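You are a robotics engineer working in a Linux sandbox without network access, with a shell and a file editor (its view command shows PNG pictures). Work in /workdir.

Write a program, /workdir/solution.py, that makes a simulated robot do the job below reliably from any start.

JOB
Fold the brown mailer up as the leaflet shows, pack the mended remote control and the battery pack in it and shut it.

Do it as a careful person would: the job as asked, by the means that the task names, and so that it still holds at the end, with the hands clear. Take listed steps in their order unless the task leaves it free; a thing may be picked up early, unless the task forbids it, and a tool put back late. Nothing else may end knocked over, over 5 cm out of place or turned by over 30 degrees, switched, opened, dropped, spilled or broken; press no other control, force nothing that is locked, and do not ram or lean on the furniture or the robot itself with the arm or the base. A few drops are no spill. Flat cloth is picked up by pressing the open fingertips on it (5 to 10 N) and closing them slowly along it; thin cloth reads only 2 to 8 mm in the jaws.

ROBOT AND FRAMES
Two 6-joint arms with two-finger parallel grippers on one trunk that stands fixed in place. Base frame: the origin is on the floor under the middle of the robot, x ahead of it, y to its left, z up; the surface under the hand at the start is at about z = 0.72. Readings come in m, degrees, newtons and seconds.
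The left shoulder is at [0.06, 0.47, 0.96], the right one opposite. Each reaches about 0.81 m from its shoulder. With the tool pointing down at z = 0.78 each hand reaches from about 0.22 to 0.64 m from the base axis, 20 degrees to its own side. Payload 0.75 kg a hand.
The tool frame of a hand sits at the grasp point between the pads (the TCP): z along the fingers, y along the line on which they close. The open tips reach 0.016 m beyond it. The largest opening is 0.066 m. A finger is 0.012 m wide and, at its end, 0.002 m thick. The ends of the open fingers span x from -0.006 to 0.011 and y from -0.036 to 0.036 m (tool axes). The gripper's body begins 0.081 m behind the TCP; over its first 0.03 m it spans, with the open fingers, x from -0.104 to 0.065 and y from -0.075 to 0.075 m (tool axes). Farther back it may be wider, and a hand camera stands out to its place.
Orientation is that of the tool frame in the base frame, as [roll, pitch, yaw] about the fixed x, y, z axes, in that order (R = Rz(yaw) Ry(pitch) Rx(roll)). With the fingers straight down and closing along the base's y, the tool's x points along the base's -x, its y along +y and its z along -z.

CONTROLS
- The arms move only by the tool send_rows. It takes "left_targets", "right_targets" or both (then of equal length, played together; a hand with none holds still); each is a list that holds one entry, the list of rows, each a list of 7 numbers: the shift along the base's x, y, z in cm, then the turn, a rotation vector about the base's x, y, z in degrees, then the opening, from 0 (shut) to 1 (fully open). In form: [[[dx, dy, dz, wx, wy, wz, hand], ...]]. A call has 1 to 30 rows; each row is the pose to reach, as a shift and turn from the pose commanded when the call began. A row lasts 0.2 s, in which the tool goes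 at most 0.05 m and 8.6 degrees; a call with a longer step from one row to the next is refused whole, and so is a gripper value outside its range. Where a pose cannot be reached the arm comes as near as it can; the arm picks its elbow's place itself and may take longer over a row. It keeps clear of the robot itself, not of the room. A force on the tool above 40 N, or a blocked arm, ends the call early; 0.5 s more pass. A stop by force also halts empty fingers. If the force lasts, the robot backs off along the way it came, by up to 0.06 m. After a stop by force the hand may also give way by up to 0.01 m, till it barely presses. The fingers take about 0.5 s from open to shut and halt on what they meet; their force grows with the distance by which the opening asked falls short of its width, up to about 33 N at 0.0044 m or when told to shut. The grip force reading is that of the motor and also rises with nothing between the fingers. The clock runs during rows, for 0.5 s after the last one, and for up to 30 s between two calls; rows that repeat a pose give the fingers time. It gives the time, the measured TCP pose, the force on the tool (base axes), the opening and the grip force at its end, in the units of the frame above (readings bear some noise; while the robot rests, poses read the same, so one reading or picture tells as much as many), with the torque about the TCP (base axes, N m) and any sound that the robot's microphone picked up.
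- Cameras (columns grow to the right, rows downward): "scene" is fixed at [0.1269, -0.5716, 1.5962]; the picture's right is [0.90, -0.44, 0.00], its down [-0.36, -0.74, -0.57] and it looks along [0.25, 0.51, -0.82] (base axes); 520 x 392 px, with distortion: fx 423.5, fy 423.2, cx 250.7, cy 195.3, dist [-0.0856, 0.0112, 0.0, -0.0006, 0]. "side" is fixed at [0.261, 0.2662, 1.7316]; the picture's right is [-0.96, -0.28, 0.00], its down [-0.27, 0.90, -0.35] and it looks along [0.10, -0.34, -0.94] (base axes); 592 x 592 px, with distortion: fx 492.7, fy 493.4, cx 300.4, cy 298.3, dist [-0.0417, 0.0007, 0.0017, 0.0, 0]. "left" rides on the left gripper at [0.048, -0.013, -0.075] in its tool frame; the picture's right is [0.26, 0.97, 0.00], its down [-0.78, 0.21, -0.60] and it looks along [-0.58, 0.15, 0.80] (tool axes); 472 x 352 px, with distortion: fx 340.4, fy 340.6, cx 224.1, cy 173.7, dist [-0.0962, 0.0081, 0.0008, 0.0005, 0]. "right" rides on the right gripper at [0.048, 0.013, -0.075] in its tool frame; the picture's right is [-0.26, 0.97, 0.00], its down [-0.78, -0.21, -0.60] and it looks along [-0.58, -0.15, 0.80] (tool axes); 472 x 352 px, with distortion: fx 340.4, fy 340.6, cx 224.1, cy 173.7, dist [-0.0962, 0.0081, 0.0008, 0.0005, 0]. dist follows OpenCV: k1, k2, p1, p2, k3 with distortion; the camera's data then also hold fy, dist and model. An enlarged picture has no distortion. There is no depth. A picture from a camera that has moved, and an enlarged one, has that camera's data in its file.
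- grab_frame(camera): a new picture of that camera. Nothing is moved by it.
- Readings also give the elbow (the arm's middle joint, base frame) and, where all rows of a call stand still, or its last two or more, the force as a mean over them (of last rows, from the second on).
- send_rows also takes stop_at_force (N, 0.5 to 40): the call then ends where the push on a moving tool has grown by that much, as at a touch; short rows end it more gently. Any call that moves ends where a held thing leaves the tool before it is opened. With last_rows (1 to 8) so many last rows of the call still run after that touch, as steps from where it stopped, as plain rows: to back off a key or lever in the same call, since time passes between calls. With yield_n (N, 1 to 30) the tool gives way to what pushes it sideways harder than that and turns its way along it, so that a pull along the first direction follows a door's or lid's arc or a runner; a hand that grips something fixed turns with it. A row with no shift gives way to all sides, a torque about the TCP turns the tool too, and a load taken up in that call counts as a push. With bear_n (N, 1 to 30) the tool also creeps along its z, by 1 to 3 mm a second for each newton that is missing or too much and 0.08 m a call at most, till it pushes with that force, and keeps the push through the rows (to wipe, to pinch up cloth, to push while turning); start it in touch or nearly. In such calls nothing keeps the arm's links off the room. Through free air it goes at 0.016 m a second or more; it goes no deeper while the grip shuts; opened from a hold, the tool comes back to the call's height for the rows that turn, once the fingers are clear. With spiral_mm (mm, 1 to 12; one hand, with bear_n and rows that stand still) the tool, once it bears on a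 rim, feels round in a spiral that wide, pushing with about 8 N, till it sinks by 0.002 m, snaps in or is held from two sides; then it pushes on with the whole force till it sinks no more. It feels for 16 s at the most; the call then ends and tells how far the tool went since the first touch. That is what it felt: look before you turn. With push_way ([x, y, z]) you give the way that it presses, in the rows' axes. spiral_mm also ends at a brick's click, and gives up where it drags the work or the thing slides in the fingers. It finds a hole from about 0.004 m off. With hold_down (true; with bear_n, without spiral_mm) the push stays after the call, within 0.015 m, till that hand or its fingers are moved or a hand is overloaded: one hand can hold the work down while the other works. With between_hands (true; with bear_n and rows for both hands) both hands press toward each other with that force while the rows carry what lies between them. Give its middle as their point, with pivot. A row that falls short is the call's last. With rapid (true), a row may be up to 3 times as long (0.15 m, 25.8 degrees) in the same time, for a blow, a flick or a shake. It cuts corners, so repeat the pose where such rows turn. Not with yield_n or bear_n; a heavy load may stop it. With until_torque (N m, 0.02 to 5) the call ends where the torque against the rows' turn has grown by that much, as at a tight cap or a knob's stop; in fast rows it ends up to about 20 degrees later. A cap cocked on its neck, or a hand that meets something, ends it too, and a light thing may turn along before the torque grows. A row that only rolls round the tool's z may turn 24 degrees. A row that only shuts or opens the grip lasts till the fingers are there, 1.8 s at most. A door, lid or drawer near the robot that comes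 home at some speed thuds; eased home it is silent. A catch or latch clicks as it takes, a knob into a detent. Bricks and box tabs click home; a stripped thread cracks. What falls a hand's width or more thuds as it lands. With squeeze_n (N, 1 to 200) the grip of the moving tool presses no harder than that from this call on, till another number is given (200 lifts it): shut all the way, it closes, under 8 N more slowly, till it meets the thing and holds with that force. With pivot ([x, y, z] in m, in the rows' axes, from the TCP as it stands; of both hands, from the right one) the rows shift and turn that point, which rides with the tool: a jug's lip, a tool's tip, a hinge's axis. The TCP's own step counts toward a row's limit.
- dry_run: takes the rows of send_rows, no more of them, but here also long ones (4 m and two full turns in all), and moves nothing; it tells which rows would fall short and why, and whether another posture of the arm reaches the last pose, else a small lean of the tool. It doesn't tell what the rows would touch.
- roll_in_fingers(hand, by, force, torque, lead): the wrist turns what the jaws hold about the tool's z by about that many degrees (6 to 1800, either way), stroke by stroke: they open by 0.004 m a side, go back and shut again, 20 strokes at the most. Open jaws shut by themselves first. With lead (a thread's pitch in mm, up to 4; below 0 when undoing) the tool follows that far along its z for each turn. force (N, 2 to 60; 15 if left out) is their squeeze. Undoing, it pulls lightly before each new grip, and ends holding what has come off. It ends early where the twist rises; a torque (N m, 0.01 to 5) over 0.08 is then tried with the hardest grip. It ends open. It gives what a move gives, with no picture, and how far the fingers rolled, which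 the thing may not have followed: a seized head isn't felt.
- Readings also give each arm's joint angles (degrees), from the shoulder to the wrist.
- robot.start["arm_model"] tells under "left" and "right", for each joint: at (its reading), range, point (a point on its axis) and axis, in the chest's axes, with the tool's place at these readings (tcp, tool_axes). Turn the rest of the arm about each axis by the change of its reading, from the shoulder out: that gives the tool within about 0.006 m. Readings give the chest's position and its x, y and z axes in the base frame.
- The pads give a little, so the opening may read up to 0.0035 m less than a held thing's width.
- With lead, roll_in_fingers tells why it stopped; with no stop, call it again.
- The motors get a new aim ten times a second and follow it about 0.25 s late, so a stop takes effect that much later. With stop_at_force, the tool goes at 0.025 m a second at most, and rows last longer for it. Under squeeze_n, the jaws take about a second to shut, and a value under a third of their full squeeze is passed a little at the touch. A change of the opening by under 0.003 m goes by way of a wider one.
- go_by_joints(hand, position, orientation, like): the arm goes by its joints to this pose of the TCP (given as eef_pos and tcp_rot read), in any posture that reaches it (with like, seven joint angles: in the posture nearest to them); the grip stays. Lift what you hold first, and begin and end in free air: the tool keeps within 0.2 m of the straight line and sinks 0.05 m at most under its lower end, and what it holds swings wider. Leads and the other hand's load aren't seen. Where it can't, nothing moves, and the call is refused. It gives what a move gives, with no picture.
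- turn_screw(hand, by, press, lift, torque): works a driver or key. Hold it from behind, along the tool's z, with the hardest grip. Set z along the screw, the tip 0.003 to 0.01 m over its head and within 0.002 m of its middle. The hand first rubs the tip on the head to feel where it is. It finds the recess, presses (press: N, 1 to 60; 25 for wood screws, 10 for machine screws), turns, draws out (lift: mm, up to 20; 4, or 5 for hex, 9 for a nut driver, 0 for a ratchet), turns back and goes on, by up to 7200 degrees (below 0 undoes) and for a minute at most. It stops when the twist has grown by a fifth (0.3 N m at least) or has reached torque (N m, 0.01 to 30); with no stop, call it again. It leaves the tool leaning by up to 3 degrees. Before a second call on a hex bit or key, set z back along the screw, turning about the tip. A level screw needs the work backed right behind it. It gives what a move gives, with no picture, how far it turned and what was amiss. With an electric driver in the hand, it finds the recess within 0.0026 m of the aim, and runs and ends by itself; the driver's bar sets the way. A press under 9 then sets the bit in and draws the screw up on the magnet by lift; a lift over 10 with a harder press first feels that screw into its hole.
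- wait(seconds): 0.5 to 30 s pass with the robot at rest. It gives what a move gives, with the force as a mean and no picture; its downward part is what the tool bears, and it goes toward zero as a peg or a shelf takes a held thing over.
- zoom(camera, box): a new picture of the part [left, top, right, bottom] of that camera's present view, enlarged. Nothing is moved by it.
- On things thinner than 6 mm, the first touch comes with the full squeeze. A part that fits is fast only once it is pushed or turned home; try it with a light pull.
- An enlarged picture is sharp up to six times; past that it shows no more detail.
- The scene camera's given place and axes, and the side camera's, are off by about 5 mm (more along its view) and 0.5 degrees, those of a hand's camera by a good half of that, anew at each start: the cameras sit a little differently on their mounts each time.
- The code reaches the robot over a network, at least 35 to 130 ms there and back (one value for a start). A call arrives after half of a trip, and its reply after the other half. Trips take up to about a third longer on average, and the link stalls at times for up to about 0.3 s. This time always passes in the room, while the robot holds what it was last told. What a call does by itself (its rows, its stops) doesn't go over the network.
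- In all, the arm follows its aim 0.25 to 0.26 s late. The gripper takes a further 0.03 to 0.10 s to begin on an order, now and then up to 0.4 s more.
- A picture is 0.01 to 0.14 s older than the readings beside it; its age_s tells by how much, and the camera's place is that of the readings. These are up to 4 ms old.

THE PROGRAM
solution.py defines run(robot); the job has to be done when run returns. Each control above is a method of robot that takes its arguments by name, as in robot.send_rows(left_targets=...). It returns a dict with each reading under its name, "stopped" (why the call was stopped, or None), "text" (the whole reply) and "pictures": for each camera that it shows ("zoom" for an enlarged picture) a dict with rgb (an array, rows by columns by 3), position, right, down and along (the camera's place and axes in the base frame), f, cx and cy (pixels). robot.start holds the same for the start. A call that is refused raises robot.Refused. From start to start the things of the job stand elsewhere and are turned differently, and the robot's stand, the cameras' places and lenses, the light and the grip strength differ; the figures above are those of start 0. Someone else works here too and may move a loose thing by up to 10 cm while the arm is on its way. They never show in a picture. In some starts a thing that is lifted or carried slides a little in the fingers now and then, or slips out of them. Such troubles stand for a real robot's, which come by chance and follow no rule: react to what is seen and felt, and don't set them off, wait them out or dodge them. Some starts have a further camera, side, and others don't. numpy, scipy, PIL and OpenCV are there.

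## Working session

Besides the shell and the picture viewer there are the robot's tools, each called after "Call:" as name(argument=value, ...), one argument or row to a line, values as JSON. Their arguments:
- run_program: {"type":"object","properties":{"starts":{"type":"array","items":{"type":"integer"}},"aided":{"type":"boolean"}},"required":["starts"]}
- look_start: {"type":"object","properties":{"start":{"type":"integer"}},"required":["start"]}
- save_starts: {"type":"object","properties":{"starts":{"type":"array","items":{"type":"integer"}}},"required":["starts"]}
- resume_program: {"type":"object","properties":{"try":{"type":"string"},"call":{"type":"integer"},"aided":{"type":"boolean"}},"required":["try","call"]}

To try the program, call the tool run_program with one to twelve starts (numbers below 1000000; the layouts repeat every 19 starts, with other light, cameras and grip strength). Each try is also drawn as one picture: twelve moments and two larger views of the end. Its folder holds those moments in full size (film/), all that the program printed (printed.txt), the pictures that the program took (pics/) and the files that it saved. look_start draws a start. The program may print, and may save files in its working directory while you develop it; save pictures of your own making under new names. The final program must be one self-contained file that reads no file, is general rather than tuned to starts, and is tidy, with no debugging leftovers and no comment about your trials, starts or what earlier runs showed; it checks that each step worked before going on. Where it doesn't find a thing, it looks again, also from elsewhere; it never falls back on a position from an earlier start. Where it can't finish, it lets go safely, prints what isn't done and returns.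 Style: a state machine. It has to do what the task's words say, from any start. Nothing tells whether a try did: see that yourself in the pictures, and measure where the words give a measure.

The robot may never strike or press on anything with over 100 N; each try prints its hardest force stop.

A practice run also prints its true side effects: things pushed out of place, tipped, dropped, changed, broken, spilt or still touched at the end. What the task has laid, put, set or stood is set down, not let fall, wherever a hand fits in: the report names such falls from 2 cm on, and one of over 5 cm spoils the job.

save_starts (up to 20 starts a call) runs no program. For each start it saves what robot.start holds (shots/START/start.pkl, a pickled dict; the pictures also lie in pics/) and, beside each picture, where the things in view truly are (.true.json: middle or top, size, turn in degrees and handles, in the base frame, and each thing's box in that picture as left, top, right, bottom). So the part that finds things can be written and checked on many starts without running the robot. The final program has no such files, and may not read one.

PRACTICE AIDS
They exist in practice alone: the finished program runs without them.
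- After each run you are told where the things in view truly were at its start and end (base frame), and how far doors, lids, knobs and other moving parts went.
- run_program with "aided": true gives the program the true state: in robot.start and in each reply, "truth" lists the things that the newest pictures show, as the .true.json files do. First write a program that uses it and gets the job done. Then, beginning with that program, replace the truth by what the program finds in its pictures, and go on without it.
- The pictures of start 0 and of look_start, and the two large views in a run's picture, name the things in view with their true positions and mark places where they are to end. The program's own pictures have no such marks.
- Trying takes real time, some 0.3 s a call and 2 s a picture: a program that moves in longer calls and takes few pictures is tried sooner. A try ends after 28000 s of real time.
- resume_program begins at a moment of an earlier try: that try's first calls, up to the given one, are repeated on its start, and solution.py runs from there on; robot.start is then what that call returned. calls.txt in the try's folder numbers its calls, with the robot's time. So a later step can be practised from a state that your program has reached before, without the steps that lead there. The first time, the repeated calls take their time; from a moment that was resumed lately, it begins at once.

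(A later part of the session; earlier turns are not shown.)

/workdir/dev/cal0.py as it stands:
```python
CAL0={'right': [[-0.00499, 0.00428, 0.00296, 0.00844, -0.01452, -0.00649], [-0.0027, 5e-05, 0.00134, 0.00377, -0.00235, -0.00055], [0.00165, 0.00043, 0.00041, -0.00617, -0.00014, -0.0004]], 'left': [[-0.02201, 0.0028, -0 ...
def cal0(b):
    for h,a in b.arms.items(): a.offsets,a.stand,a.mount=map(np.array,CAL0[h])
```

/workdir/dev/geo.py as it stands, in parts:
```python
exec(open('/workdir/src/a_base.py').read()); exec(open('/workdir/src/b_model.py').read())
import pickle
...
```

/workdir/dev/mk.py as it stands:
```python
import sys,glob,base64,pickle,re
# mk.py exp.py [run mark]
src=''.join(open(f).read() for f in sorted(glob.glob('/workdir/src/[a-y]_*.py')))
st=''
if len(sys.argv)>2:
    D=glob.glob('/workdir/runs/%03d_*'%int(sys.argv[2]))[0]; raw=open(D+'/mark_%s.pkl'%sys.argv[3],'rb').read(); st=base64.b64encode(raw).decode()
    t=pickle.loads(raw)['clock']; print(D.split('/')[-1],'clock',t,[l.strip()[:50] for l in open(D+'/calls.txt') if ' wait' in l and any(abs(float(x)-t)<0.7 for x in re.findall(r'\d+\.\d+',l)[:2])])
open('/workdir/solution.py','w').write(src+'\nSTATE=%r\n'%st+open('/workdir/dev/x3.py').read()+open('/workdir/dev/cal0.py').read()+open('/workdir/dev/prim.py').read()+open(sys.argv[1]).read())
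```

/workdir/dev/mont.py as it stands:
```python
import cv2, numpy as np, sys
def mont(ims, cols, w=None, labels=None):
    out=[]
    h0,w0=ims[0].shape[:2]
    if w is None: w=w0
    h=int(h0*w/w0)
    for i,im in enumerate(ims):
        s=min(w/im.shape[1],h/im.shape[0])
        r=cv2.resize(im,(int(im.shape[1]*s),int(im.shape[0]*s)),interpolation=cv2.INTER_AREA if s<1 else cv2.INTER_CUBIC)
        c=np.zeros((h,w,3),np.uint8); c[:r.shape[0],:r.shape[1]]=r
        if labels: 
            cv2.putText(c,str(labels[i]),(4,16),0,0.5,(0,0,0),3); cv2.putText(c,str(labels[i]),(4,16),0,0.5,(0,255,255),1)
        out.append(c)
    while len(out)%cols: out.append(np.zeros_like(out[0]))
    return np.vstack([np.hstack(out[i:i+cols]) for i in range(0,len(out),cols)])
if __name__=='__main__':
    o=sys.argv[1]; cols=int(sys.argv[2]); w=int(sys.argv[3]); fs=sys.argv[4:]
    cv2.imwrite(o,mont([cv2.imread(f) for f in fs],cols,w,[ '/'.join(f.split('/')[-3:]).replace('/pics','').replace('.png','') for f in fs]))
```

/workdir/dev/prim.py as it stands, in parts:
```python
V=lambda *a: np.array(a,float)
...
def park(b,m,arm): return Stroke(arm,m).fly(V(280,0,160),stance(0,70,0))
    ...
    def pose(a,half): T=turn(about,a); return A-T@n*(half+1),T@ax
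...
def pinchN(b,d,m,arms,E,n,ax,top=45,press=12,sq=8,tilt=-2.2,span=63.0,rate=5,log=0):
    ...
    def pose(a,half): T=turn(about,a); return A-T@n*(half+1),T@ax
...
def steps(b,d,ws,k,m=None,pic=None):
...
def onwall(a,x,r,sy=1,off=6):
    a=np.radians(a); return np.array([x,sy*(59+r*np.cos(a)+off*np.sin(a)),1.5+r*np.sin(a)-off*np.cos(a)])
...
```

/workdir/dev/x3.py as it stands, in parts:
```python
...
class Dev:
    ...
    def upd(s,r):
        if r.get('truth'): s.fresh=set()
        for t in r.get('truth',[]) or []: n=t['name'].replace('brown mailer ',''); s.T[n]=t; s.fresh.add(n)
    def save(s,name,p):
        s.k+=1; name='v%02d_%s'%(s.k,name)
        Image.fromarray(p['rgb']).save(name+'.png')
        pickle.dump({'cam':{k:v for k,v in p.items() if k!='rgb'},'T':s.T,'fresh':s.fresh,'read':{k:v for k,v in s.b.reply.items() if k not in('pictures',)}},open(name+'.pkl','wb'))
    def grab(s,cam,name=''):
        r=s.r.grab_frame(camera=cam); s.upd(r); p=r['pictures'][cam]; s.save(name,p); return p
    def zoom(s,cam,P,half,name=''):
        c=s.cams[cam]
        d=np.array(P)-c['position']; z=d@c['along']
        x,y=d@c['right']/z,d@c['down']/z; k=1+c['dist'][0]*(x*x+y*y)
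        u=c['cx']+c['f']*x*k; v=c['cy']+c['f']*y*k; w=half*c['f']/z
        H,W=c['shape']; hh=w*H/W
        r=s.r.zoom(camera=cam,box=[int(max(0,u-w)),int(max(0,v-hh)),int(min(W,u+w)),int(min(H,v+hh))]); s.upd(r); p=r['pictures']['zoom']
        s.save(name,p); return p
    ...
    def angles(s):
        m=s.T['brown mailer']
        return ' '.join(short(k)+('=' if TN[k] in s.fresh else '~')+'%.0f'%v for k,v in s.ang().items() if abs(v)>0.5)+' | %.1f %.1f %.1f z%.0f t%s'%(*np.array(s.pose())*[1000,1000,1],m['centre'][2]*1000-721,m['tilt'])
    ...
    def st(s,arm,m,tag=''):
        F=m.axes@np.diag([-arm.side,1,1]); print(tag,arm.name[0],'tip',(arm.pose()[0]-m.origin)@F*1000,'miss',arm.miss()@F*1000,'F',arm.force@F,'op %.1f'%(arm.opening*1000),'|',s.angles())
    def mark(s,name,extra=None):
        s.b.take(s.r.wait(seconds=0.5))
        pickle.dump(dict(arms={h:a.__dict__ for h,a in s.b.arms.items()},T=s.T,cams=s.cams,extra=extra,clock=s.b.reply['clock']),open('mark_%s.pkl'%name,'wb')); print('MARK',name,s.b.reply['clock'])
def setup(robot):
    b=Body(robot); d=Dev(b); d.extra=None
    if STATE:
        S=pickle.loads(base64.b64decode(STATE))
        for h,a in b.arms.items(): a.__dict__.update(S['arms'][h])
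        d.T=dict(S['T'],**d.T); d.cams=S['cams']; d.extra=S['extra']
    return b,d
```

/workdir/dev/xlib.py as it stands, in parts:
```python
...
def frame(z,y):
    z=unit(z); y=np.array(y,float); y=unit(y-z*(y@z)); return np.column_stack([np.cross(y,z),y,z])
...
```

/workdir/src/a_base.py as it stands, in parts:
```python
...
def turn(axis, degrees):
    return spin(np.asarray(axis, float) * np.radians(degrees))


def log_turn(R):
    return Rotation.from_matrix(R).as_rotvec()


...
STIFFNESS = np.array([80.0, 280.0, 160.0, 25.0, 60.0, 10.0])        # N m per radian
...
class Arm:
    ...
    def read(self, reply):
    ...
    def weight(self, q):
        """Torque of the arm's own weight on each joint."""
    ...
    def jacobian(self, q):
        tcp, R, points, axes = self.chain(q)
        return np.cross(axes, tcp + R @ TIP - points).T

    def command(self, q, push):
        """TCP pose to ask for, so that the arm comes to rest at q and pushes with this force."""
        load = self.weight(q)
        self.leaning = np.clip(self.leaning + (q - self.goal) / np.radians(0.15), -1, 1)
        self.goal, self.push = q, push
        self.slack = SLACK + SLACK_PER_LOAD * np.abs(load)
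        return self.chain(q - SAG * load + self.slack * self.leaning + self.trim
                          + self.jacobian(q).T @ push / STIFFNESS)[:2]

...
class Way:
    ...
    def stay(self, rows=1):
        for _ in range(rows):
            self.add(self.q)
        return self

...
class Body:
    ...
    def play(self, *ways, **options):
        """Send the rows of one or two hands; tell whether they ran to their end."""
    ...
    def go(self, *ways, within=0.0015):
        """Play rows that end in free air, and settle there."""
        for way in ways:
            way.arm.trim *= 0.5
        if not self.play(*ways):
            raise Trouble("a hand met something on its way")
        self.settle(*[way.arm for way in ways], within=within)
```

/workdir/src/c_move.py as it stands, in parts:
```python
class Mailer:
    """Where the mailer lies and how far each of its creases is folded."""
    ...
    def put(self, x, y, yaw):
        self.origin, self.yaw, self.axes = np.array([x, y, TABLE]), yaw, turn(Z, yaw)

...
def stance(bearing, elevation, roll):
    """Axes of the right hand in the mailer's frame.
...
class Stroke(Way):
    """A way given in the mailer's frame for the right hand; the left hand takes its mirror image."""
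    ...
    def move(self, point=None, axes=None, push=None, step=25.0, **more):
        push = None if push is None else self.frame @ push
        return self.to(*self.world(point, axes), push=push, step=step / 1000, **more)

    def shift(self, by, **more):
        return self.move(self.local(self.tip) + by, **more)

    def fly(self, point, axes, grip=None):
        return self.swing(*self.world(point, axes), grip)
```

```bash
cd /workdir; cat > dev/e14.py <<'E'
def run(robot):
    b,d=setup(robot); cal0(b); L,R=b.left,b.right; m=Mailer(*d.pose())
    T=turn(Z,-9)
    pinchN(b,d,m,[L,R],V(108,117.1,0),T@-Y,T@stance(0,85,0),top=38,log=2)
    b.play(park(b,m,L),park(b,m,R)); d.grab('side'); print(d.angles()); d.mark('c')
E
python3 dev/mk.py dev/e14.py 22 b
```

```text
022_start0 clock 60.5 ['33 60.5 s wait']
```

Call:
resume_program(
  try="022_start0",
  call=33,
  aided=true,
)

```text
start 0: the program ran to its end; ended at 84 s after 15 calls; force stops 0; side effects: none; picture: runs/023_start0/film.png
truly, at the start (base frame, m): brown mailer middle [0.339, 0.045, 0.721], turned -97.0 degrees; mended remote control middle [0.27, -0.321, 0.728], turned -86.0 degrees; brown mailer inside top [0.343, 0.044, 0.723], turned -97.0 degrees; battery pack middle [0.475, -0.362, 0.728], turned -88.0 degrees; brown mailer back wall middle [0.428, 0.034, 0.721], turned to -0.0 degrees (shut 90.0, open 0.0); brown mailer front wall middle [0.25, 0.055, 0.721], turned to 0.0 degrees (shut 90.0, open 0.0); brown mailer left outer wall middle [0.354, 0.173, 0.721], turned to -0.0 degrees (shut 90.0, open 0.0); brown mailer right outer wall middle [0.324, -0.083, 0.721], turned to -0.0 degrees (shut 90.0, open 0.0); brown mailer left back ear middle [0.441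, 0.155, 0.721], turned to 0.0 degrees (shut 90.0, open 0.0); brown mailer right back ear middle [0.412, -0.086, 0.721], turned to 0.0 degrees (shut 90.0, open 0.0); brown mailer left front ear middle [0.265, 0.175, 0.721], turned to -0.0 degrees (shut 90.0, open 0.0); brown mailer left wall top middle [0.358, 0.206, 0.721], turned to 0.0 degrees (shut 90.0, open 0.0); brown mailer right front ear middle [0.237, -0.065, 0.721], turned to -0.0 degrees (shut 90.0, open 0.0); brown mailer lid middle [0.515, 0.024, 0.721], turned to -0.0 degrees (shut 90.0, open 0.0); brown mailer right wall top middle [0.32, -0.117, 0.721], turned to 0.0 degrees (shut 90.0, open 0.0); brown mailer right inner wall middle [0.316, -0.15, 0.721], turned to 0.0 degrees (shut 90.0, open 0.0)
truly, at the end (base frame, m): brown mailer middle [0.327, -0.007, 0.722], turned -91.0 degrees; mended remote control middle [0.27, -0.321, 0.728], turned -86.0 degrees; brown mailer inside top [0.331, -0.007, 0.723], turned -91.0 degrees; battery pack middle [0.475, -0.362, 0.728], turned -88.0 degrees; brown mailer right inner wall middle [0.325, -0.203, 0.729], turned to 14.0 degrees (shut 90.0, open 0.0); brown mailer left inner wall middle [0.329, 0.188, 0.73], turned to 15.6 degrees (shut 90.0, open 0.0); brown mailer right wall top middle [0.326, -0.17, 0.722], turned to 0.4 degrees (shut 90.0, open 0.0); brown mailer left wall top middle [0.329, 0.155, 0.722], turned to 1.0 degrees (shut 90.0, open 0.0); brown mailer right outer wall middle [0.326, -0.136, 0.721], turned to -0.0 degrees (shut 90.0, open 0.0); brown mailer left outer wall middle [0.329, 0.122, 0.721], turned to -0.0 degrees (shut 90.0, open 0.0); brown mailer right front ear middle [0.238, -0.128, 0.722], turned to 0.0 degrees (shut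 90.0, open 0.0); brown mailer right back ear middle [0.414, -0.129, 0.722], turned to 0.1 degrees (shut 90.0, open 0.0); brown mailer left front ear middle [0.24, 0.115, 0.722], turned to 0.0 degrees (shut 90.0, open 0.0); brown mailer left back ear middle [0.417, 0.113, 0.722], turned to 1.0 degrees (shut 90.0, open 0.0); brown mailer right lid wing middle [0.505, -0.119, 0.722], turned to 0.1 degrees (shut 90.0, open 0.0); brown mailer left lid wing middle [0.507, 0.1, 0.722], turned to 0.1 degrees (shut 90.0, open 0.0)
truly, parts that move: brown mailer back wall turns from 90 (shut) to 0 (open) degrees: -0 at the start, -0 to 0.1 on the way, 0 at the end; brown mailer front wall turns from 90 (shut) to 0 (open) degrees: 0 at the start, 0 to 0.1 on the way, 0.1 at the end; brown mailer left outer wall turns from 90 (shut) to 0 (open) degrees: -0 at the start, -0.2 to -0 on the way, -0 at the end; brown mailer right outer wall turns from 90 (shut) to 0 (open) degrees: -0 at the start, -0.1 to -0 on the way, -0 at the end; brown mailer left back ear turns from 90 (shut) to 0 (open) degrees: 0 at the start, 0 to 1 on the way, 1 at the end; brown mailer right back ear turns from 90 (shut) to 0 (open) degrees: 0 at the start, 0 to 0.1 on the way, 0.1 at the end; brown mailer left front ear turns from 90 (shut) to 0 (open) degrees: -0 at the start, -0 to -0 on the way, 0 at the end; brown mailer left wall top turns from 90 (shut) to 0 (open) degrees: 0 at the start, 0 to 6.5 on the way, 1 at the end
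squeeze l tip [103.6  87.8   1.6] miss [ 0.3  0.3 -0.5] F [ 2.1  0.3 14.2] op 63.7 | Ri=14 Li=16 | 323.9 4.0 -91.2 z0 t0
squeeze r tip [105.9  87.4   2.4] miss [ 2.6 -0.1  0.3] F [ 1.3  0.4 18. ] op 61.8 | Ri=14 Li=16 | 323.9 4.0 -91.2 z0 t0
       [51.4, 53.3] Ri=14 Lbe=1 Li=16 | 322.7 2.9 -91.5 z1 t0
       [50.4, 50.3] Ri=14 Lbe=1 Li=16 | 324.0 -0.2 -91.3 z1 t0
       [50.6, 50.3] Ri=14 Lbe=1 Li=16 | 326.0 -4.0 -91.0 z1 t0
       [49.9, 49.6] Ri=14 Lbe=1 Li=16 | 327.0 -6.0 -90.7 z1 t0
off False Ri=14 Lbe=1 Lt=1 Li=16 | 327.4 -7.3 -90.6 z1 t0
Ri=14 Lbe=1 Lt=1 Li=16 | 327.4 -7.3 -90.6 z1 t0
MARK c 83.8
```

```bash
cd /workdir; ls runs/023_start0 runs/023_start0/film; cat runs/023_start0/calls.txt | tail -16 | cut -c1-250
```

```text
runs/023_start0:
calls.txt
film
film.png
mark_c.pkl
pics
printed.txt
solution.py
v01_.pkl
v01_.png

runs/023_start0/film:
00_0s.png
01_7s.png
02_12s.png
03_29s.png
04_35s.png
05_42s.png
06_51s.png
07_57s.png
08_63s.png
09_78s.png
10_84s.png
11_84s.png
33 60.9 s wait
34 62.9 s send_rows
35 63.8 s send_rows
36 64.6 s send_rows
37 65.4 s send_rows
38 66.6 s send_rows
39 72.2 s send_rows
40 74.0 s send_rows
41 75.0 s send_rows
42 76.0 s send_rows
43 77.1 s send_rows
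44 78.1 s send_rows
45 79.8 s send_rows
46 82.2 s send_rows
47 82.3 s grab_frame
48 83.8 s wait
```

View /workdir/runs/023_start0/film.png

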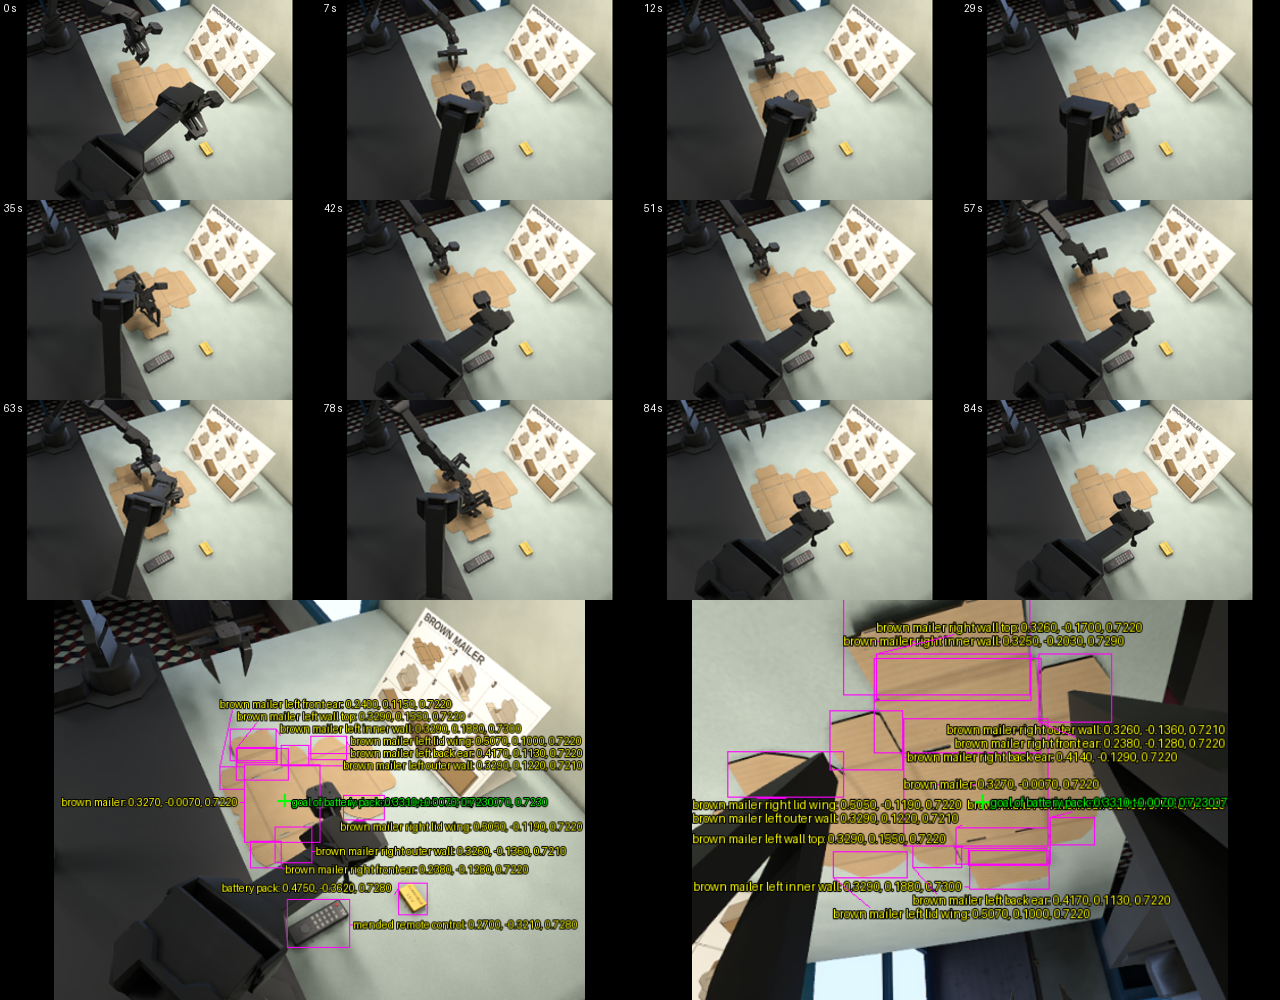

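```bash
cd /workdir; cat >> dev/x3.py <<'E'
def tipzoom(d,arm,name=''):
    r=d.r.zoom(camera=arm.name,box=[60,120,400,300]); d.upd(r); d.save(name,r['pictures']['zoom'])
E
cat > dev/e15.py <<'E'
def run(robot):
    b,d=setup(robot); cal0(b); L,R=b.left,b.right; m=Mailer(*d.pose())
    T=turn(Z,-5); arms=[L,R]; E=V(108,117.1,0); n=T@-Y; ax=T@stance(0,85,0); press=16; sq=10; tilt=-1.8; span=63
    about=np.cross(-n,Z); low=5*abs(ax[2,0]); A=E+n*(span+1)+(3+low)*Z
    def pose(a,half): T=turn(about,a); return A-T@n*(half+1),T@ax
    def show(tag):
        for a in arms:
            d.st(a,m,tag); w=Stroke(a,m); print('      tilt err',np.degrees(w.frame.T@log_turn(a.pose()[1]@w.R.T))*-a.side,b.reply[a.name+'_gripper_force'])
    p,Q=pose(tilt,33)
    b.go(*[Stroke(a,m).fly(p+40*Z,Q,1).move(p+8*Z) for a in arms],within=0.0006); show('above')
    b.play(*[Stroke(a,m).move(p,step=4).move(push=-press*Z) for a in arms]); show('press')
    for a in arms: tipzoom(d,a)
    b.play(*[Stroke(a,m).move(*pose(tilt,31),grip=50/66,push=-press*Z+2*n) for a in arms],squeeze_n=sq); show('squeeze')
    for a in arms: tipzoom(d,a)
    for t in (0,2,5,10,20,30,38):
        b.play(*[Stroke(a,m).move(*pose(t,31),degrees=3) for a in arms]); show(t)
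        if t in (2,10):
            for a in arms: tipzoom(d,a)
        if min(a.opening for a in arms)<0.053: break
    b.play(*[Stroke(a,m).move(grip=1) for a in arms],squeeze_n=200)
    b.play(*[Stroke(a,m).move(push=0*Z).shift(8*Z-4*n).shift(50*Z-15*n) for a in arms])
    b.play(park(b,m,L),park(b,m,R)); d.grab('side'); print(d.angles()); d.mark('c')
E
python3 dev/mk.py dev/e15.py 22 b
```

```text
022_start0 clock 60.5 ['33 60.5 s wait']
```

Call:
resume_program(
  try="022_start0",
  call=33,
  aided=true,
)

```text
start 0: the program ran to its end; ended at 83 s after 24 calls; force stops 0; side effects: none; picture: runs/024_start0/film.png
truly, at the start (base frame, m): brown mailer middle [0.339, 0.045, 0.721], turned -97.0 degrees; mended remote control middle [0.27, -0.321, 0.728], turned -86.0 degrees; brown mailer inside top [0.343, 0.044, 0.723], turned -97.0 degrees; battery pack middle [0.475, -0.362, 0.728], turned -88.0 degrees; brown mailer back wall middle [0.428, 0.034, 0.721], turned to -0.0 degrees (shut 90.0, open 0.0); brown mailer front wall middle [0.25, 0.055, 0.721], turned to 0.0 degrees (shut 90.0, open 0.0); brown mailer left outer wall middle [0.354, 0.173, 0.721], turned to -0.0 degrees (shut 90.0, open 0.0); brown mailer right outer wall middle [0.324, -0.083, 0.721], turned to -0.0 degrees (shut 90.0, open 0.0); brown mailer left back ear middle [0.441, 0.155, 0.721], turned to 0.0 degrees (shut 90.0, open 0.0); brown mailer right back ear middle [0.412, -0.086, 0.721], turned to 0.0 degrees (shut 90.0, open 0.0); brown mailer left front ear middle [0.265, 0.175, 0.721], turned to -0.0 degrees (shut 90.0, open 0.0); brown mailer left wall top middle [0.358, 0.206, 0.721], turned to 0.0 degrees (shut 90.0, open 0.0); brown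 mailer right front ear middle [0.237, -0.065, 0.721], turned to -0.0 degrees (shut 90.0, open 0.0); brown mailer lid middle [0.515, 0.024, 0.721], turned to -0.0 degrees (shut 90.0, open 0.0); brown mailer right wall top middle [0.32, -0.117, 0.721], turned to 0.0 degrees (shut 90.0, open 0.0); brown mailer right inner wall middle [0.316, -0.15, 0.721], turned to 0.0 degrees (shut 90.0, open 0.0)
truly, at the end (base frame, m): brown mailer middle [0.314, 0.005, 0.722], turned -93.0 degrees; mended remote control middle [0.27, -0.321, 0.728], turned -86.0 degrees; brown mailer inside top [0.318, 0.005, 0.723], turned -93.0 degrees; battery pack middle [0.475, -0.362, 0.728], turned -88.0 degrees; brown mailer left inner wall middle [0.322, 0.2, 0.73], turned to 15.6 degrees (shut 90.0, open 0.0); brown mailer right inner wall middle [0.305, -0.19, 0.729], turned to 14.0 degrees (shut 90.0, open 0.0); brown mailer left wall top middle [0.321, 0.168, 0.722], turned to 0.4 degrees (shut 90.0, open 0.0); brown mailer right wall top middle [0.306, -0.158, 0.722], turned to 0.2 degrees (shut 90.0, open 0.0); brown mailer left outer wall middle [0.319, 0.134, 0.722], turned to 0.0 degrees (shut 90.0, open 0.0); brown mailer right outer wall middle [0.308, -0.124, 0.721], turned to -0.0 degrees (shut 90.0, open 0.0); brown mailer right back ear middle [0.396, -0.12, 0.722], turned to 0.9 degrees (shut 90.0, open 0.0); brown mailer left back ear middle [0.407, 0.122, 0.722], turned to 0.2 degrees (shut 90.0, open 0.0); brown mailer left front ear middle [0.231, 0.13, 0.722], turned to 0.0 degrees (shut 90.0, open 0.0); brown mailer right front ear middle [0.22, -0.112, 0.722], turned to 0.0 degrees (shut 90.0, open 0.0); brown mailer right lid wing middle [0.487, -0.112, 0.722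], turned to 0.0 degrees (shut 90.0, open 0.0); brown mailer left lid wing middle [0.497, 0.106, 0.722], turned to 0.0 degrees (shut 90.0, open 0.0)
truly, parts that move: brown mailer back wall turns from 90 (shut) to 0 (open) degrees: -0 at the start, -0 to 10.8 on the way, 0 at the end; brown mailer front wall turns from 90 (shut) to 0 (open) degrees: 0 at the start, 0 to 0 on the way, 0 at the end; brown mailer left outer wall turns from 90 (shut) to 0 (open) degrees: -0 at the start, -0 to -0 on the way, 0 at the end; brown mailer right outer wall turns from 90 (shut) to 0 (open) degrees: -0 at the start, -0 to -0 on the way, -0 at the end; brown mailer left back ear turns from 90 (shut) to 0 (open) degrees: 0 at the start, 0 to 7.2 on the way, 0.2 at the end; brown mailer right back ear turns from 90 (shut) to 0 (open) degrees: 0 at the start, 0 to 3.8 on the way, 0.9 at the end; brown mailer left front ear turns from 90 (shut) to 0 (open) degrees: -0 at the start, -0 to -0 on the way, 0 at the end; brown mailer left wall top turns from 90 (shut) to 0 (open) degrees: 0 at the start, 0 to 0.4 on the way, 0.4 at the end
-0.1] 0.0
above r tip [106.3  85.4   8.9] miss [ 0.9 -1.8 -1.5] F [ 1.1 -1.5  1.3] op 65.8 | Ri=14 Li=16 | 323.1 4.0 -91.2 z1 t0
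      tilt err [-0.4 -0.2 -0.6] 0.2
press l tip [106.2  87.2   1.7] miss [ 0.8 -0.  -0.6] F [-2.1 -0.3 23.5] op 66.2 | Ri=14 Li=16 | 323.1 4.0 -91.2 z0 t0
      tilt err [-0.3  0.1  0. ] 0.1
press r tip [105.6  86.4   2.6] miss [ 0.2 -0.8  0.2] F [-0.4  1.6 16.3] op 65.7 | Ri=14 Li=16 | 323.1 4.0 -91.2 z0 t0
      tilt err [-0.1 -0.  -0.6] 0.1
squeeze l tip [105.9  85.6   2.2] miss [ 0.7  0.4 -0.2] F [-4.6  6.6 13. ] op 63.8 | Ri=14 Li=16 | 322.7 4.2 -91.4 z0 t0
      tilt err [ 0.1 -0.1  0.2] 8.7
squeeze r tip [105.8  84.1   2.9] miss [ 0.6 -1.1  0.5] F [-6.   8.4 10.5] op 63.3 | Ri=14 Li=16 | 322.7 4.2 -91.4 z0 t0
      tilt err [-0.   0.3 -0.9] 8.2
0 l tip [105.7  83.8   3.1] miss [ 0.5 -1.4 -0.3] F [-3.8  5.9 10.7] op 63.3 | back=2 Ri=14 Lbe=2 Li=16 | 320.5 4.1 -91.6 z1 t0
      tilt err [ 0.  -0.1  0.3] 8.1
0 r tip [106.1  81.6   3.5] miss [ 0.9 -3.6  0.1] F [-5.8  7.7  8.6] op 62.6 | back=2 Ri=14 Lbe=2 Li=16 | 320.5 4.1 -91.6 z1 t0
      tilt err [-0.4  0.3 -0.9] 9.4
2 l tip [105.5  83.7   4.1] miss [ 0.3 -1.5 -0.5] F [-4.7  6.8 10.2] op 63.2 | back=4 Rbe=1 Ri=14 Lbe=2 Li=16 | 320.3 4.1 -91.6 z0 t0
      tilt err [-0.1 -0.   0.3] 10.4
2 r tip [106.4  81.8   4.9] miss [ 1.2 -3.4  0.3] F [-6.5  7.2  8.4] op 61.9 | back=4 Rbe=1 Ri=14 Lbe=2 Li=16 | 320.3 4.1 -91.6 z0 t0
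      tilt err [-0.5  0.1 -0.8] 7.9
5 l tip [105.4  82.7   5.8] miss [ 0.2 -2.4 -0.5] F [-4.4  6.  11.4] op 62.5 | back=7 Rbe=2 Ri=14 Lbe=3 Li=16 | 318.9 4.0 -91.6 z0 t0
      tilt err [-0.2  0.1  0.2] 9.5
5 r tip [106.6  80.6   6.5] miss [ 1.4 -4.5  0.3] F [-3.7  6.   9.2] op 61.6 | back=7 Rbe=2 Ri=14 Lbe=3 Li=16 | 318.9 4.0 -91.6 z0 t0
      tilt err [-0.4  0.2 -0.9] 9.2
10 l tip [105.3  82.    8.5] miss [ 0.2 -2.7 -0.5] F [-3.5  6.4 11.9] op 62.0 | back=11 Rbe=4 Ri=14 Lbe=6 Li=16 | 318.1 4.0 -91.8 z1 t0
      tilt err [-0.3  0.2 -0.1] 7.9
10 r tip [108.3  81.1   9.1] miss [ 3.1 -3.6  0.1] F [-3.3  6.   7.6] op 57.1 | back=11 Rbe=4 Ri=14 Lbe=6 Li=16 | 318.1 4.0 -91.8 z1 t0
      tilt err [-0.6  0.3 -1.1] 6.8
20 l tip [106.5  76.8  12. ] miss [ 1.5 -6.5 -2.3] F [ 3.6  0.1 14. ] op 53.0 | Ri=14 Li=16 | 316.9 4.4 -92.2 z1 t0
      tilt err [-1.3  0.6 -2. ] 0.0
20 r tip [112.1  78.1  11.3] miss [ 7.1 -5.2 -3.1] F [-0.1  5.2  8.2] op 50.0 | Ri=14 Li=16 | 316.9 4.4 -92.2 z1 t0
      tilt err [-1.5  0.7 -2.4] 0.0
Rbe=1 Ri=14 Li=16 | 313.6 5.0 -92.6 z1 t0
MARK c 83.4
```

```bash
cd /workdir; ls runs/024_start0/*.png; python3 dev/mont.py view/m.png 2 640 runs/024_start0/v0[3-8]*.png
```

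```text
runs/024_start0/film.png
runs/024_start0/v01_.png
runs/024_start0/v02_.png
runs/024_start0/v03_.png
runs/024_start0/v04_.png
runs/024_start0/v05_.png
runs/024_start0/v06_.png
runs/024_start0/v07_.png
runs/024_start0/v08_.png
runs/024_start0/v09_.png
```

View /workdir/view/m.png

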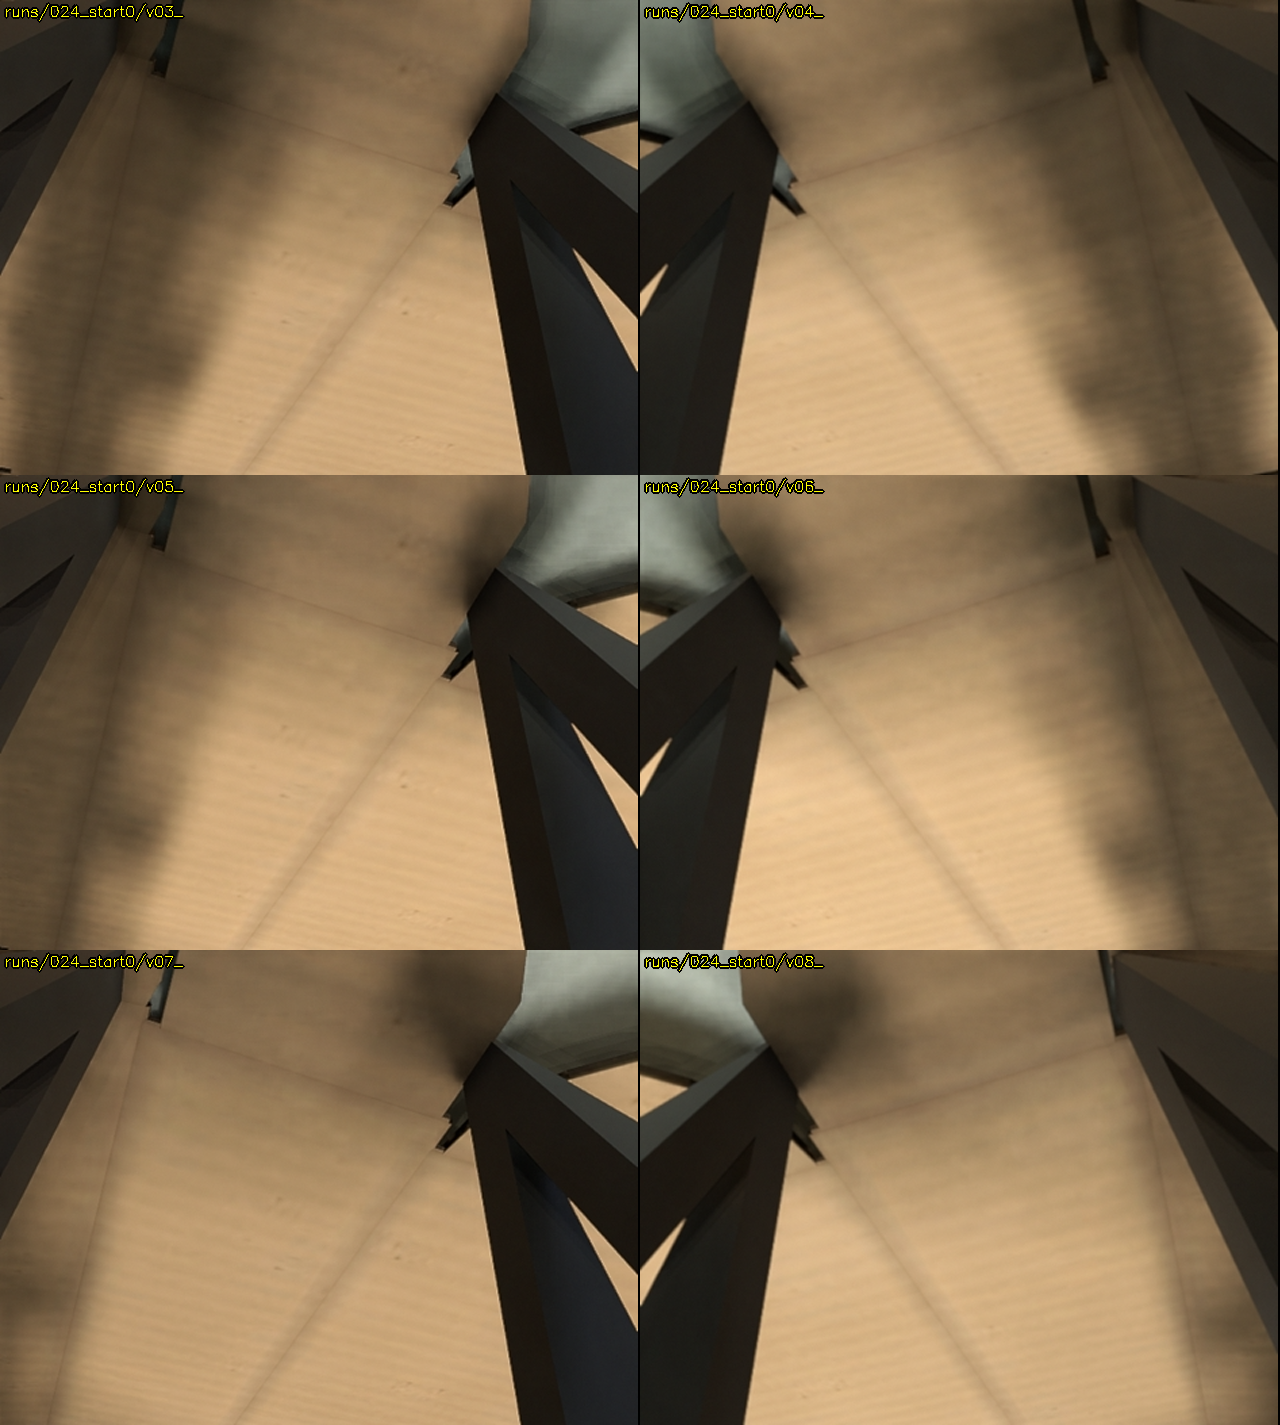

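```bash
cd /workdir; python3 - <<'E'
s=open('src/a_base.py').read()
s=s.replace("""        load = self.weight(q)
        self.leaning""","""        load, effort = self.weight(q), self.jacobian(q).T @ push
        self.leaning""").replace("SLACK_PER_LOAD * np.abs(load)","SLACK_PER_LOAD * np.abs(load - effort)").replace("""+ self.trim
                          + self.jacobian(q).T @ push / STIFFNESS)[:2]""","""+ self.trim + effort / STIFFNESS)[:2]""")
open('src/a_base.py','w').write(s)
s=open('dev/e15.py').read()
s=s.replace('press=16; sq=10','press=22; sq=9').replace('-press*Z+2*n','-press*Z').replace('for a in arms: tipzoom(d,a)','pass').replace("; show('above')","").replace("; w=Stroke(a,m); print('      tilt err',np.degrees(w.frame.T@log_turn(a.pose()[1]@w.R.T))*-a.side,b.reply[a.name+'_gripper_force'])","").replace("(0,2,5,10,20,30,38)","(3,10,20,30,38)")
open('dev/e15.py','w').write(s)
E
python3 dev/mk.py dev/e15.py 22 b
```

```text
022_start0 clock 60.5 ['33 60.5 s wait']
```

Call:
resume_program(
  try="022_start0",
  call=33,
  aided=true,
)

```text
start 0: the program ran to its end; ended at 79 s after 14 calls; force stops 0; side effects: none; picture: runs/025_start0/film.png
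truly, at the start (base frame, m): brown mailer middle [0.339, 0.045, 0.721], turned -97.0 degrees; mended remote control middle [0.27, -0.321, 0.728], turned -86.0 degrees; brown mailer inside top [0.343, 0.044, 0.723], turned -97.0 degrees; battery pack middle [0.475, -0.362, 0.728], turned -88.0 degrees; brown mailer back wall middle [0.428, 0.034, 0.721], turned to -0.0 degrees (shut 90.0, open 0.0); brown mailer front wall middle [0.25, 0.055, 0.721], turned to 0.0 degrees (shut 90.0, open 0.0); brown mailer left outer wall middle [0.354, 0.173, 0.721], turned to -0.0 degrees (shut 90.0, open 0.0); brown mailer right outer wall middle [0.324, -0.083, 0.721], turned to -0.0 degrees (shut 90.0, open 0.0); brown mailer left back ear middle [0.441, 0.155, 0.721], turned to 0.0 degrees (shut 90.0, open 0.0); brown mailer right back ear middle [0.412, -0.086, 0.721], turned to 0.0 degrees (shut 90.0, open 0.0); brown mailer left front ear middle [0.265, 0.175, 0.721], turned to -0.0 degrees (shut 90.0, open 0.0); brown mailer left wall top middle [0.358, 0.206, 0.721], turned to 0.0 degrees (shut 90.0, open 0.0); brown mailer right front ear middle [0.237, -0.065, 0.721], turned to -0.0 degrees (shut 90.0, open 0.0); brown mailer lid middle [0.515, 0.024, 0.721], turned to -0.0 degrees (shut 90.0, open 0.0); brown mailer right wall top middle [0.32, -0.117, 0.721], turned to 0.0 degrees (shut 90.0, open 0.0); brown mailer right inner wall middle [0.316, -0.15, 0.721], turned to 0.0 degrees (shut 90.0, open 0.0)
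truly, at the end (base frame, m): brown mailer middle [0.321, 0.003, 0.721], turned -91.0 degrees; mended remote control middle [0.27, -0.321, 0.728], turned -86.0 degrees; brown mailer inside top [0.325, 0.003, 0.723], turned -91.0 degrees; battery pack middle [0.475, -0.362, 0.728], turned -88.0 degrees; brown mailer right inner wall middle [0.317, -0.192, 0.729], turned to 14.0 degrees (shut 90.0, open 0.0); brown mailer left inner wall middle [0.326, 0.198, 0.73], turned to 15.6 degrees (shut 90.0, open 0.0); brown mailer right wall top middle [0.318, -0.16, 0.722], turned to 0.2 degrees (shut 90.0, open 0.0); brown mailer left wall top middle [0.325, 0.166, 0.722], turned to 0.5 degrees (shut 90.0, open 0.0); brown mailer right outer wall middle [0.318, -0.126, 0.722], turned to 0.0 degrees (shut 90.0, open 0.0); brown mailer left outer wall middle [0.324, 0.132, 0.721], turned to 0.0 degrees (shut 90.0, open 0.0); brown mailer right back ear middle [0.407, -0.12, 0.722], turned to 0.1 degrees (shut 90.0, open 0.0); brown mailer right front ear middle [0.23, -0.116, 0.722], turned to 0.0 degrees (shut 90.0, open 0.0); brown mailer left back ear middle [0.412, 0.122, 0.722], turned to 0.7 degrees (shut 90.0, open 0.0); brown mailer left front ear middle [0.236, 0.126, 0.722], turned to 0.0 degrees (shut 90.0, open 0.0); brown mailer right lid wing middle [0.497, -0.11, 0.722], turned to 0.9 degrees (shut 90.0, open 0.0); brown mailer left lid wing middle [0.502, 0.109, 0.722], turned to 0.9 degrees (shut 90.0, open 0.0)
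truly, parts that move: brown mailer back wall turns from 90 (shut) to 0 (open) degrees: -0 at the start, -0 to 11.4 on the way, 0.1 at the end; brown mailer front wall turns from 90 (shut) to 0 (open) degrees: 0 at the start, 0 to 0 on the way, 0 at the end; brown mailer left outer wall turns from 90 (shut) to 0 (open) degrees: -0 at the start, -0 to -0 on the way, 0 at the end; brown mailer right outer wall turns from 90 (shut) to 0 (open) degrees: -0 at the start, -0 to -0 on the way, 0 at the end; brown mailer left back ear turns from 90 (shut) to 0 (open) degrees: 0 at the start, 0 to 4.5 on the way, 0.7 at the end; brown mailer right back ear turns from 90 (shut) to 0 (open) degrees: 0 at the start, 0 to 4.7 on the way, 0.1 at the end; brown mailer left front ear turns from 90 (shut) to 0 (open) degrees: -0 at the start, -0 to -0 on the way, 0 at the end; brown mailer left wall top turns from 90 (shut) to 0 (open) degrees: 0 at the start, 0 to 0.5 on the way, 0.5 at the end
press l tip [104.7  87.6   1.9] miss [-0.7  0.4 -0.5] F [-2.8  2.6 19.9] op 66.1 | Ri=14 Li=16 | 323.1 4.0 -91.2 z0 t0
press r tip [106.7  86.    2.1] miss [ 1.3 -1.2 -0.3] F [-1.   0.6 20.2] op 65.8 | Ri=14 Li=16 | 323.1 4.0 -91.2 z0 t0
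squeeze l tip [104.5  86.3   2. ] miss [-0.7  1.1 -0.4] F [-5.8  5.2 17.8] op 63.3 | Ri=14 Li=16 | 323.2 4.0 -91.2 z0 t0
squeeze r tip [106.6  84.8   2.6] miss [ 1.4 -0.4  0.2] F [-4.8  5.  19.5] op 63.3 | Ri=14 Li=16 | 323.2 4.0 -91.2 z0 t0
3 l tip [104.7  86.    4.8] miss [-0.5  0.9 -0.3] F [-7.7  7.3 13.5] op 63.2 | back=5 Rbe=2 Ri=14 Lbe=1 Li=16 | 323.2 4.0 -91.2 z0 t0
3 r tip [106.8  84.5   5.6] miss [ 1.6 -0.6  0.5] F [-7.2  9.2 15.4] op 63.3 | back=5 Rbe=2 Ri=14 Lbe=1 Li=16 | 323.2 4.0 -91.2 z0 t0
10 l tip [104.8  85.3   8.8] miss [-0.4  0.5 -0.2] F [-4.7  7.2 13.6] op 62.9 | back=11 Rbe=5 Ri=14 Lbe=4 Li=16 | 323.0 4.0 -91.2 z0 t0
10 r tip [107.   83.9   9.1] miss [ 1.8 -0.9  0.1] F [-6.1  7.9 14.6] op 63.2 | back=11 Rbe=5 Ri=14 Lbe=4 Li=16 | 323.0 4.0 -91.2 z0 t0
20 l tip [109.5  79.6  11.3] miss [ 4.4 -3.7 -3.1] F [ 7.5 -3.5 18.4] op 49.8 | Rw=1 Ri=14 Lbe=1 Lw=1 Li=16 | 323.3 4.0 -91.3 z0 t0
20 r tip [108.8  76.9  11.9] miss [ 3.7 -6.4 -2.5] F [-1.4  2.9 14.5] op 48.9 | Rw=1 Ri=14 Lbe=1 Lw=1 Li=16 | 323.3 4.0 -91.3 z0 t0
Rw=1 Ri=14 Lbe=1 Lw=1 Li=16 | 321.2 3.0 -91.3 z0 t0
MARK c 78.7
```

```bash
cd /workdir; cat >> dev/prim.py <<'E'
def lift_back(b,d,m,P,F,press=18,sq=8,tilt=-1.8,span=63,log=30):
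    m.put(*d.pose())
    T=turn(Z,-4); E=V(107,117.2,0); n=T@-Y; ax=T@stance(0,95,0)
    about=np.cross(-n,Z); low=5*abs(ax[2,0]); A=E+n*(span+1)+(3+low)*Z
    def pose(a,half): T=turn(about,a); return A-T@n*(half+1),T@ax
    p,Q=pose(tilt,33); W0=V(144,192,8); bear=-10
    b.go(Stroke(P,m).fly(p+40*Z,Q,1).move(p+8*Z),Stroke(F,m).fly(W0+V(15,0,60),stance(bear,36,0),0).move(W0),within=0.0007)
    b.play(Stroke(P,m).move(p,step=4).move(push=-press*Z))
    b.play(Stroke(P,m).move(*pose(tilt,31.5),grip=50/66),squeeze_n=sq); d.st(P,m,'squeeze')
    u,v=Stroke(P,m),Stroke(F,m)
    for a in (0.5,4,8,12): u.move(*pose(a,31.5)); v.stay()
    u.move(*pose(14,31.5)); v.move(V(130,192,10),degrees=20)
    u.move(*pose(16,31.5)); v.move(V(122,191,20),stance(bear,30,0),degrees=20)
    steps(b,d,[u,v],log)
    u,v=Stroke(P,m),Stroke(F,m)
    u.move(*pose(20,33),grip=1); v.stay(len(u.rows))
    for a,t,x,el in ((25,15,112,24),(30,21,102,18),(35,27,94,14),(40,33,88,12),(44,39,84,12),(46,44,82,12)):
        u.move(*pose(a,33),degrees=20); v.move(onwall(t,x,130),stance(bear,el,0),degrees=20)
    b.play(u,v,squeeze_n=200); d.st(F,m,'top'); d.st(P,m,'top'); d.grab('side')
    b.play(Stroke(F,m).move(onwall(28,110,130),stance(bear,18,0)).move(onwall(14,135,130),stance(bear,26,0)).move(V(165,190,30)).move(V(180,190,80))); d.st(F,m,'out')
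    b.play(Stroke(P,m).move(push=0*Z).shift(8*Z+4*n).shift(50*Z+25*n)); print(d.angles())
E
cat > dev/e16.py <<'E'
def run(robot):
    b,d=setup(robot); cal0(b); L,R=b.left,b.right; m=Mailer(*d.pose())
    lift_back(b,d,m,R,L)
    b.play(park(b,m,L),park(b,m,R)); d.grab('side'); print(d.angles()); d.mark('c')
E
python3 dev/mk.py dev/e16.py 22 b
```

```text
022_start0 clock 60.5 ['33 60.5 s wait']
```

Call:
resume_program(
  try="022_start0",
  call=33,
  aided=true,
)

```text
start 0: the program ran to its end; ended at 81 s after 14 calls; force stops 0; side effects: none; picture: runs/026_start0/film.png
truly, at the start (base frame, m): brown mailer middle [0.339, 0.045, 0.721], turned -97.0 degrees; mended remote control middle [0.27, -0.321, 0.728], turned -86.0 degrees; brown mailer inside top [0.343, 0.044, 0.723], turned -97.0 degrees; battery pack middle [0.475, -0.362, 0.728], turned -88.0 degrees; brown mailer back wall middle [0.428, 0.034, 0.721], turned to -0.0 degrees (shut 90.0, open 0.0); brown mailer front wall middle [0.25, 0.055, 0.721], turned to 0.0 degrees (shut 90.0, open 0.0); brown mailer left outer wall middle [0.354, 0.173, 0.721], turned to -0.0 degrees (shut 90.0, open 0.0); brown mailer right outer wall middle [0.324, -0.083, 0.721], turned to -0.0 degrees (shut 90.0, open 0.0); brown mailer left back ear middle [0.441, 0.155, 0.721], turned to 0.0 degrees (shut 90.0, open 0.0); brown mailer right back ear middle [0.412, -0.086, 0.721], turned to 0.0 degrees (shut 90.0, open 0.0); brown mailer left front ear middle [0.265, 0.175, 0.721], turned to -0.0 degrees (shut 90.0, open 0.0); brown mailer left wall top middle [0.358, 0.206, 0.721], turned to 0.0 degrees (shut 90.0, open 0.0); brown mailer right front ear middle [0.237, -0.065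, 0.721], turned to -0.0 degrees (shut 90.0, open 0.0); brown mailer lid middle [0.515, 0.024, 0.721], turned to -0.0 degrees (shut 90.0, open 0.0); brown mailer right wall top middle [0.32, -0.117, 0.721], turned to 0.0 degrees (shut 90.0, open 0.0); brown mailer right inner wall middle [0.316, -0.15, 0.721], turned to 0.0 degrees (shut 90.0, open 0.0)
truly, at the end (base frame, m): brown mailer middle [0.323, 0.005, 0.721], turned -93.0 degrees; mended remote control middle [0.27, -0.321, 0.728], turned -86.0 degrees; brown mailer inside top [0.327, 0.005, 0.723], turned -93.0 degrees; battery pack middle [0.475, -0.362, 0.728], turned -88.0 degrees; brown mailer left inner wall middle [0.334, 0.2, 0.73], turned to 15.6 degrees (shut 90.0, open 0.0); brown mailer right inner wall middle [0.312, -0.19, 0.729], turned to 14.0 degrees (shut 90.0, open 0.0); brown mailer left wall top middle [0.332, 0.168, 0.722], turned to 0.4 degrees (shut 90.0, open 0.0); brown mailer right wall top middle [0.314, -0.158, 0.722], turned to 0.1 degrees (shut 90.0, open 0.0); brown mailer left outer wall middle [0.33, 0.134, 0.721], turned to -0.0 degrees (shut 90.0, open 0.0); brown mailer right outer wall middle [0.316, -0.124, 0.722], turned to 0.1 degrees (shut 90.0, open 0.0); brown mailer left front ear middle [0.242, 0.131, 0.722], turned to 0.0 degrees (shut 90.0, open 0.0); brown mailer right back ear middle [0.404, -0.121, 0.722], turned to 0.8 degrees (shut 90.0, open 0.0); brown mailer left back ear middle [0.418, 0.121, 0.722], turned to 0.1 degrees (shut 90.0, open 0.0); brown mailer right front ear middle [0.228, -0.111, 0.722], turned to 0.1 degrees (shut 90.0, open 0.0); brown mailer right lid wing middle [0.495, -0.114, 0.722], turned to 0.1 degrees (shut 90.0, open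 0.0); brown mailer left lid wing middle [0.507, 0.104, 0.722], turned to 0.0 degrees (shut 90.0, open 0.0)
truly, parts that move: brown mailer back wall turns from 90 (shut) to 0 (open) degrees: -0 at the start, -0 to 0.3 on the way, 0.1 at the end; brown mailer front wall turns from 90 (shut) to 0 (open) degrees: 0 at the start, 0 to 0.1 on the way, 0.1 at the end; brown mailer left outer wall turns from 90 (shut) to 0 (open) degrees: -0 at the start, -0 to -0 on the way, -0 at the end; brown mailer right outer wall turns from 90 (shut) to 0 (open) degrees: -0 at the start, -0 to 0.2 on the way, 0.1 at the end; brown mailer left back ear turns from 90 (shut) to 0 (open) degrees: 0 at the start, 0 to 0.1 on the way, 0.1 at the end; brown mailer right back ear turns from 90 (shut) to 0 (open) degrees: 0 at the start, 0 to 0.8 on the way, 0.8 at the end; brown mailer left front ear turns from 90 (shut) to 0 (open) degrees: -0 at the start, -0 to -0 on the way, 0 at the end; brown mailer left wall top turns from 90 (shut) to 0 (open) degrees: 0 at the start, 0 to 0.4 on the way, 0.4 at the end
squeeze r tip [104.8  86.1   2.3] miss [-0.   0.4 -0.1] F [-4.   4.5 15.5] op 60.8 | Ri=14 Li~16 | 323.3 4.1 -91.4 z1 t0
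       [49.6, 0.0] Rbe=1 Ri=14 Li~16 | 325.4 4.9 -92.9 z1 t0
top l tip [ 81.3 156.9  88.3] miss [-0.7  0.2  0.8] F [-1.   4.1 -3.8] op 0.0 | Rbe=1 Ri=14 Li~16 | 323.0 4.9 -93.2 z1 t0
top r tip [105.9  73.4  27.1] miss [ 1.7 -3.5 -0.8] F [-2.9  2.1 17.5] op 63.7 | Rbe=1 Ri=14 Li~16 | 323.0 4.9 -93.2 z1 t0
out l tip [179.7 190.2  81.2] miss [-0.3  0.2  1.2] F [-1.4  3.9 -3.3] op 0.0 | Rbe=1 Ri=14 Li=16 | 323.0 4.9 -93.2 z1 t0
Rbe=1 Ri=14 Li=16 | 323.0 4.9 -93.2 z0 t0
Rbe=1 Ri=14 Li=16 | 322.9 5.0 -93.2 z0 t0
MARK c 81.4
```

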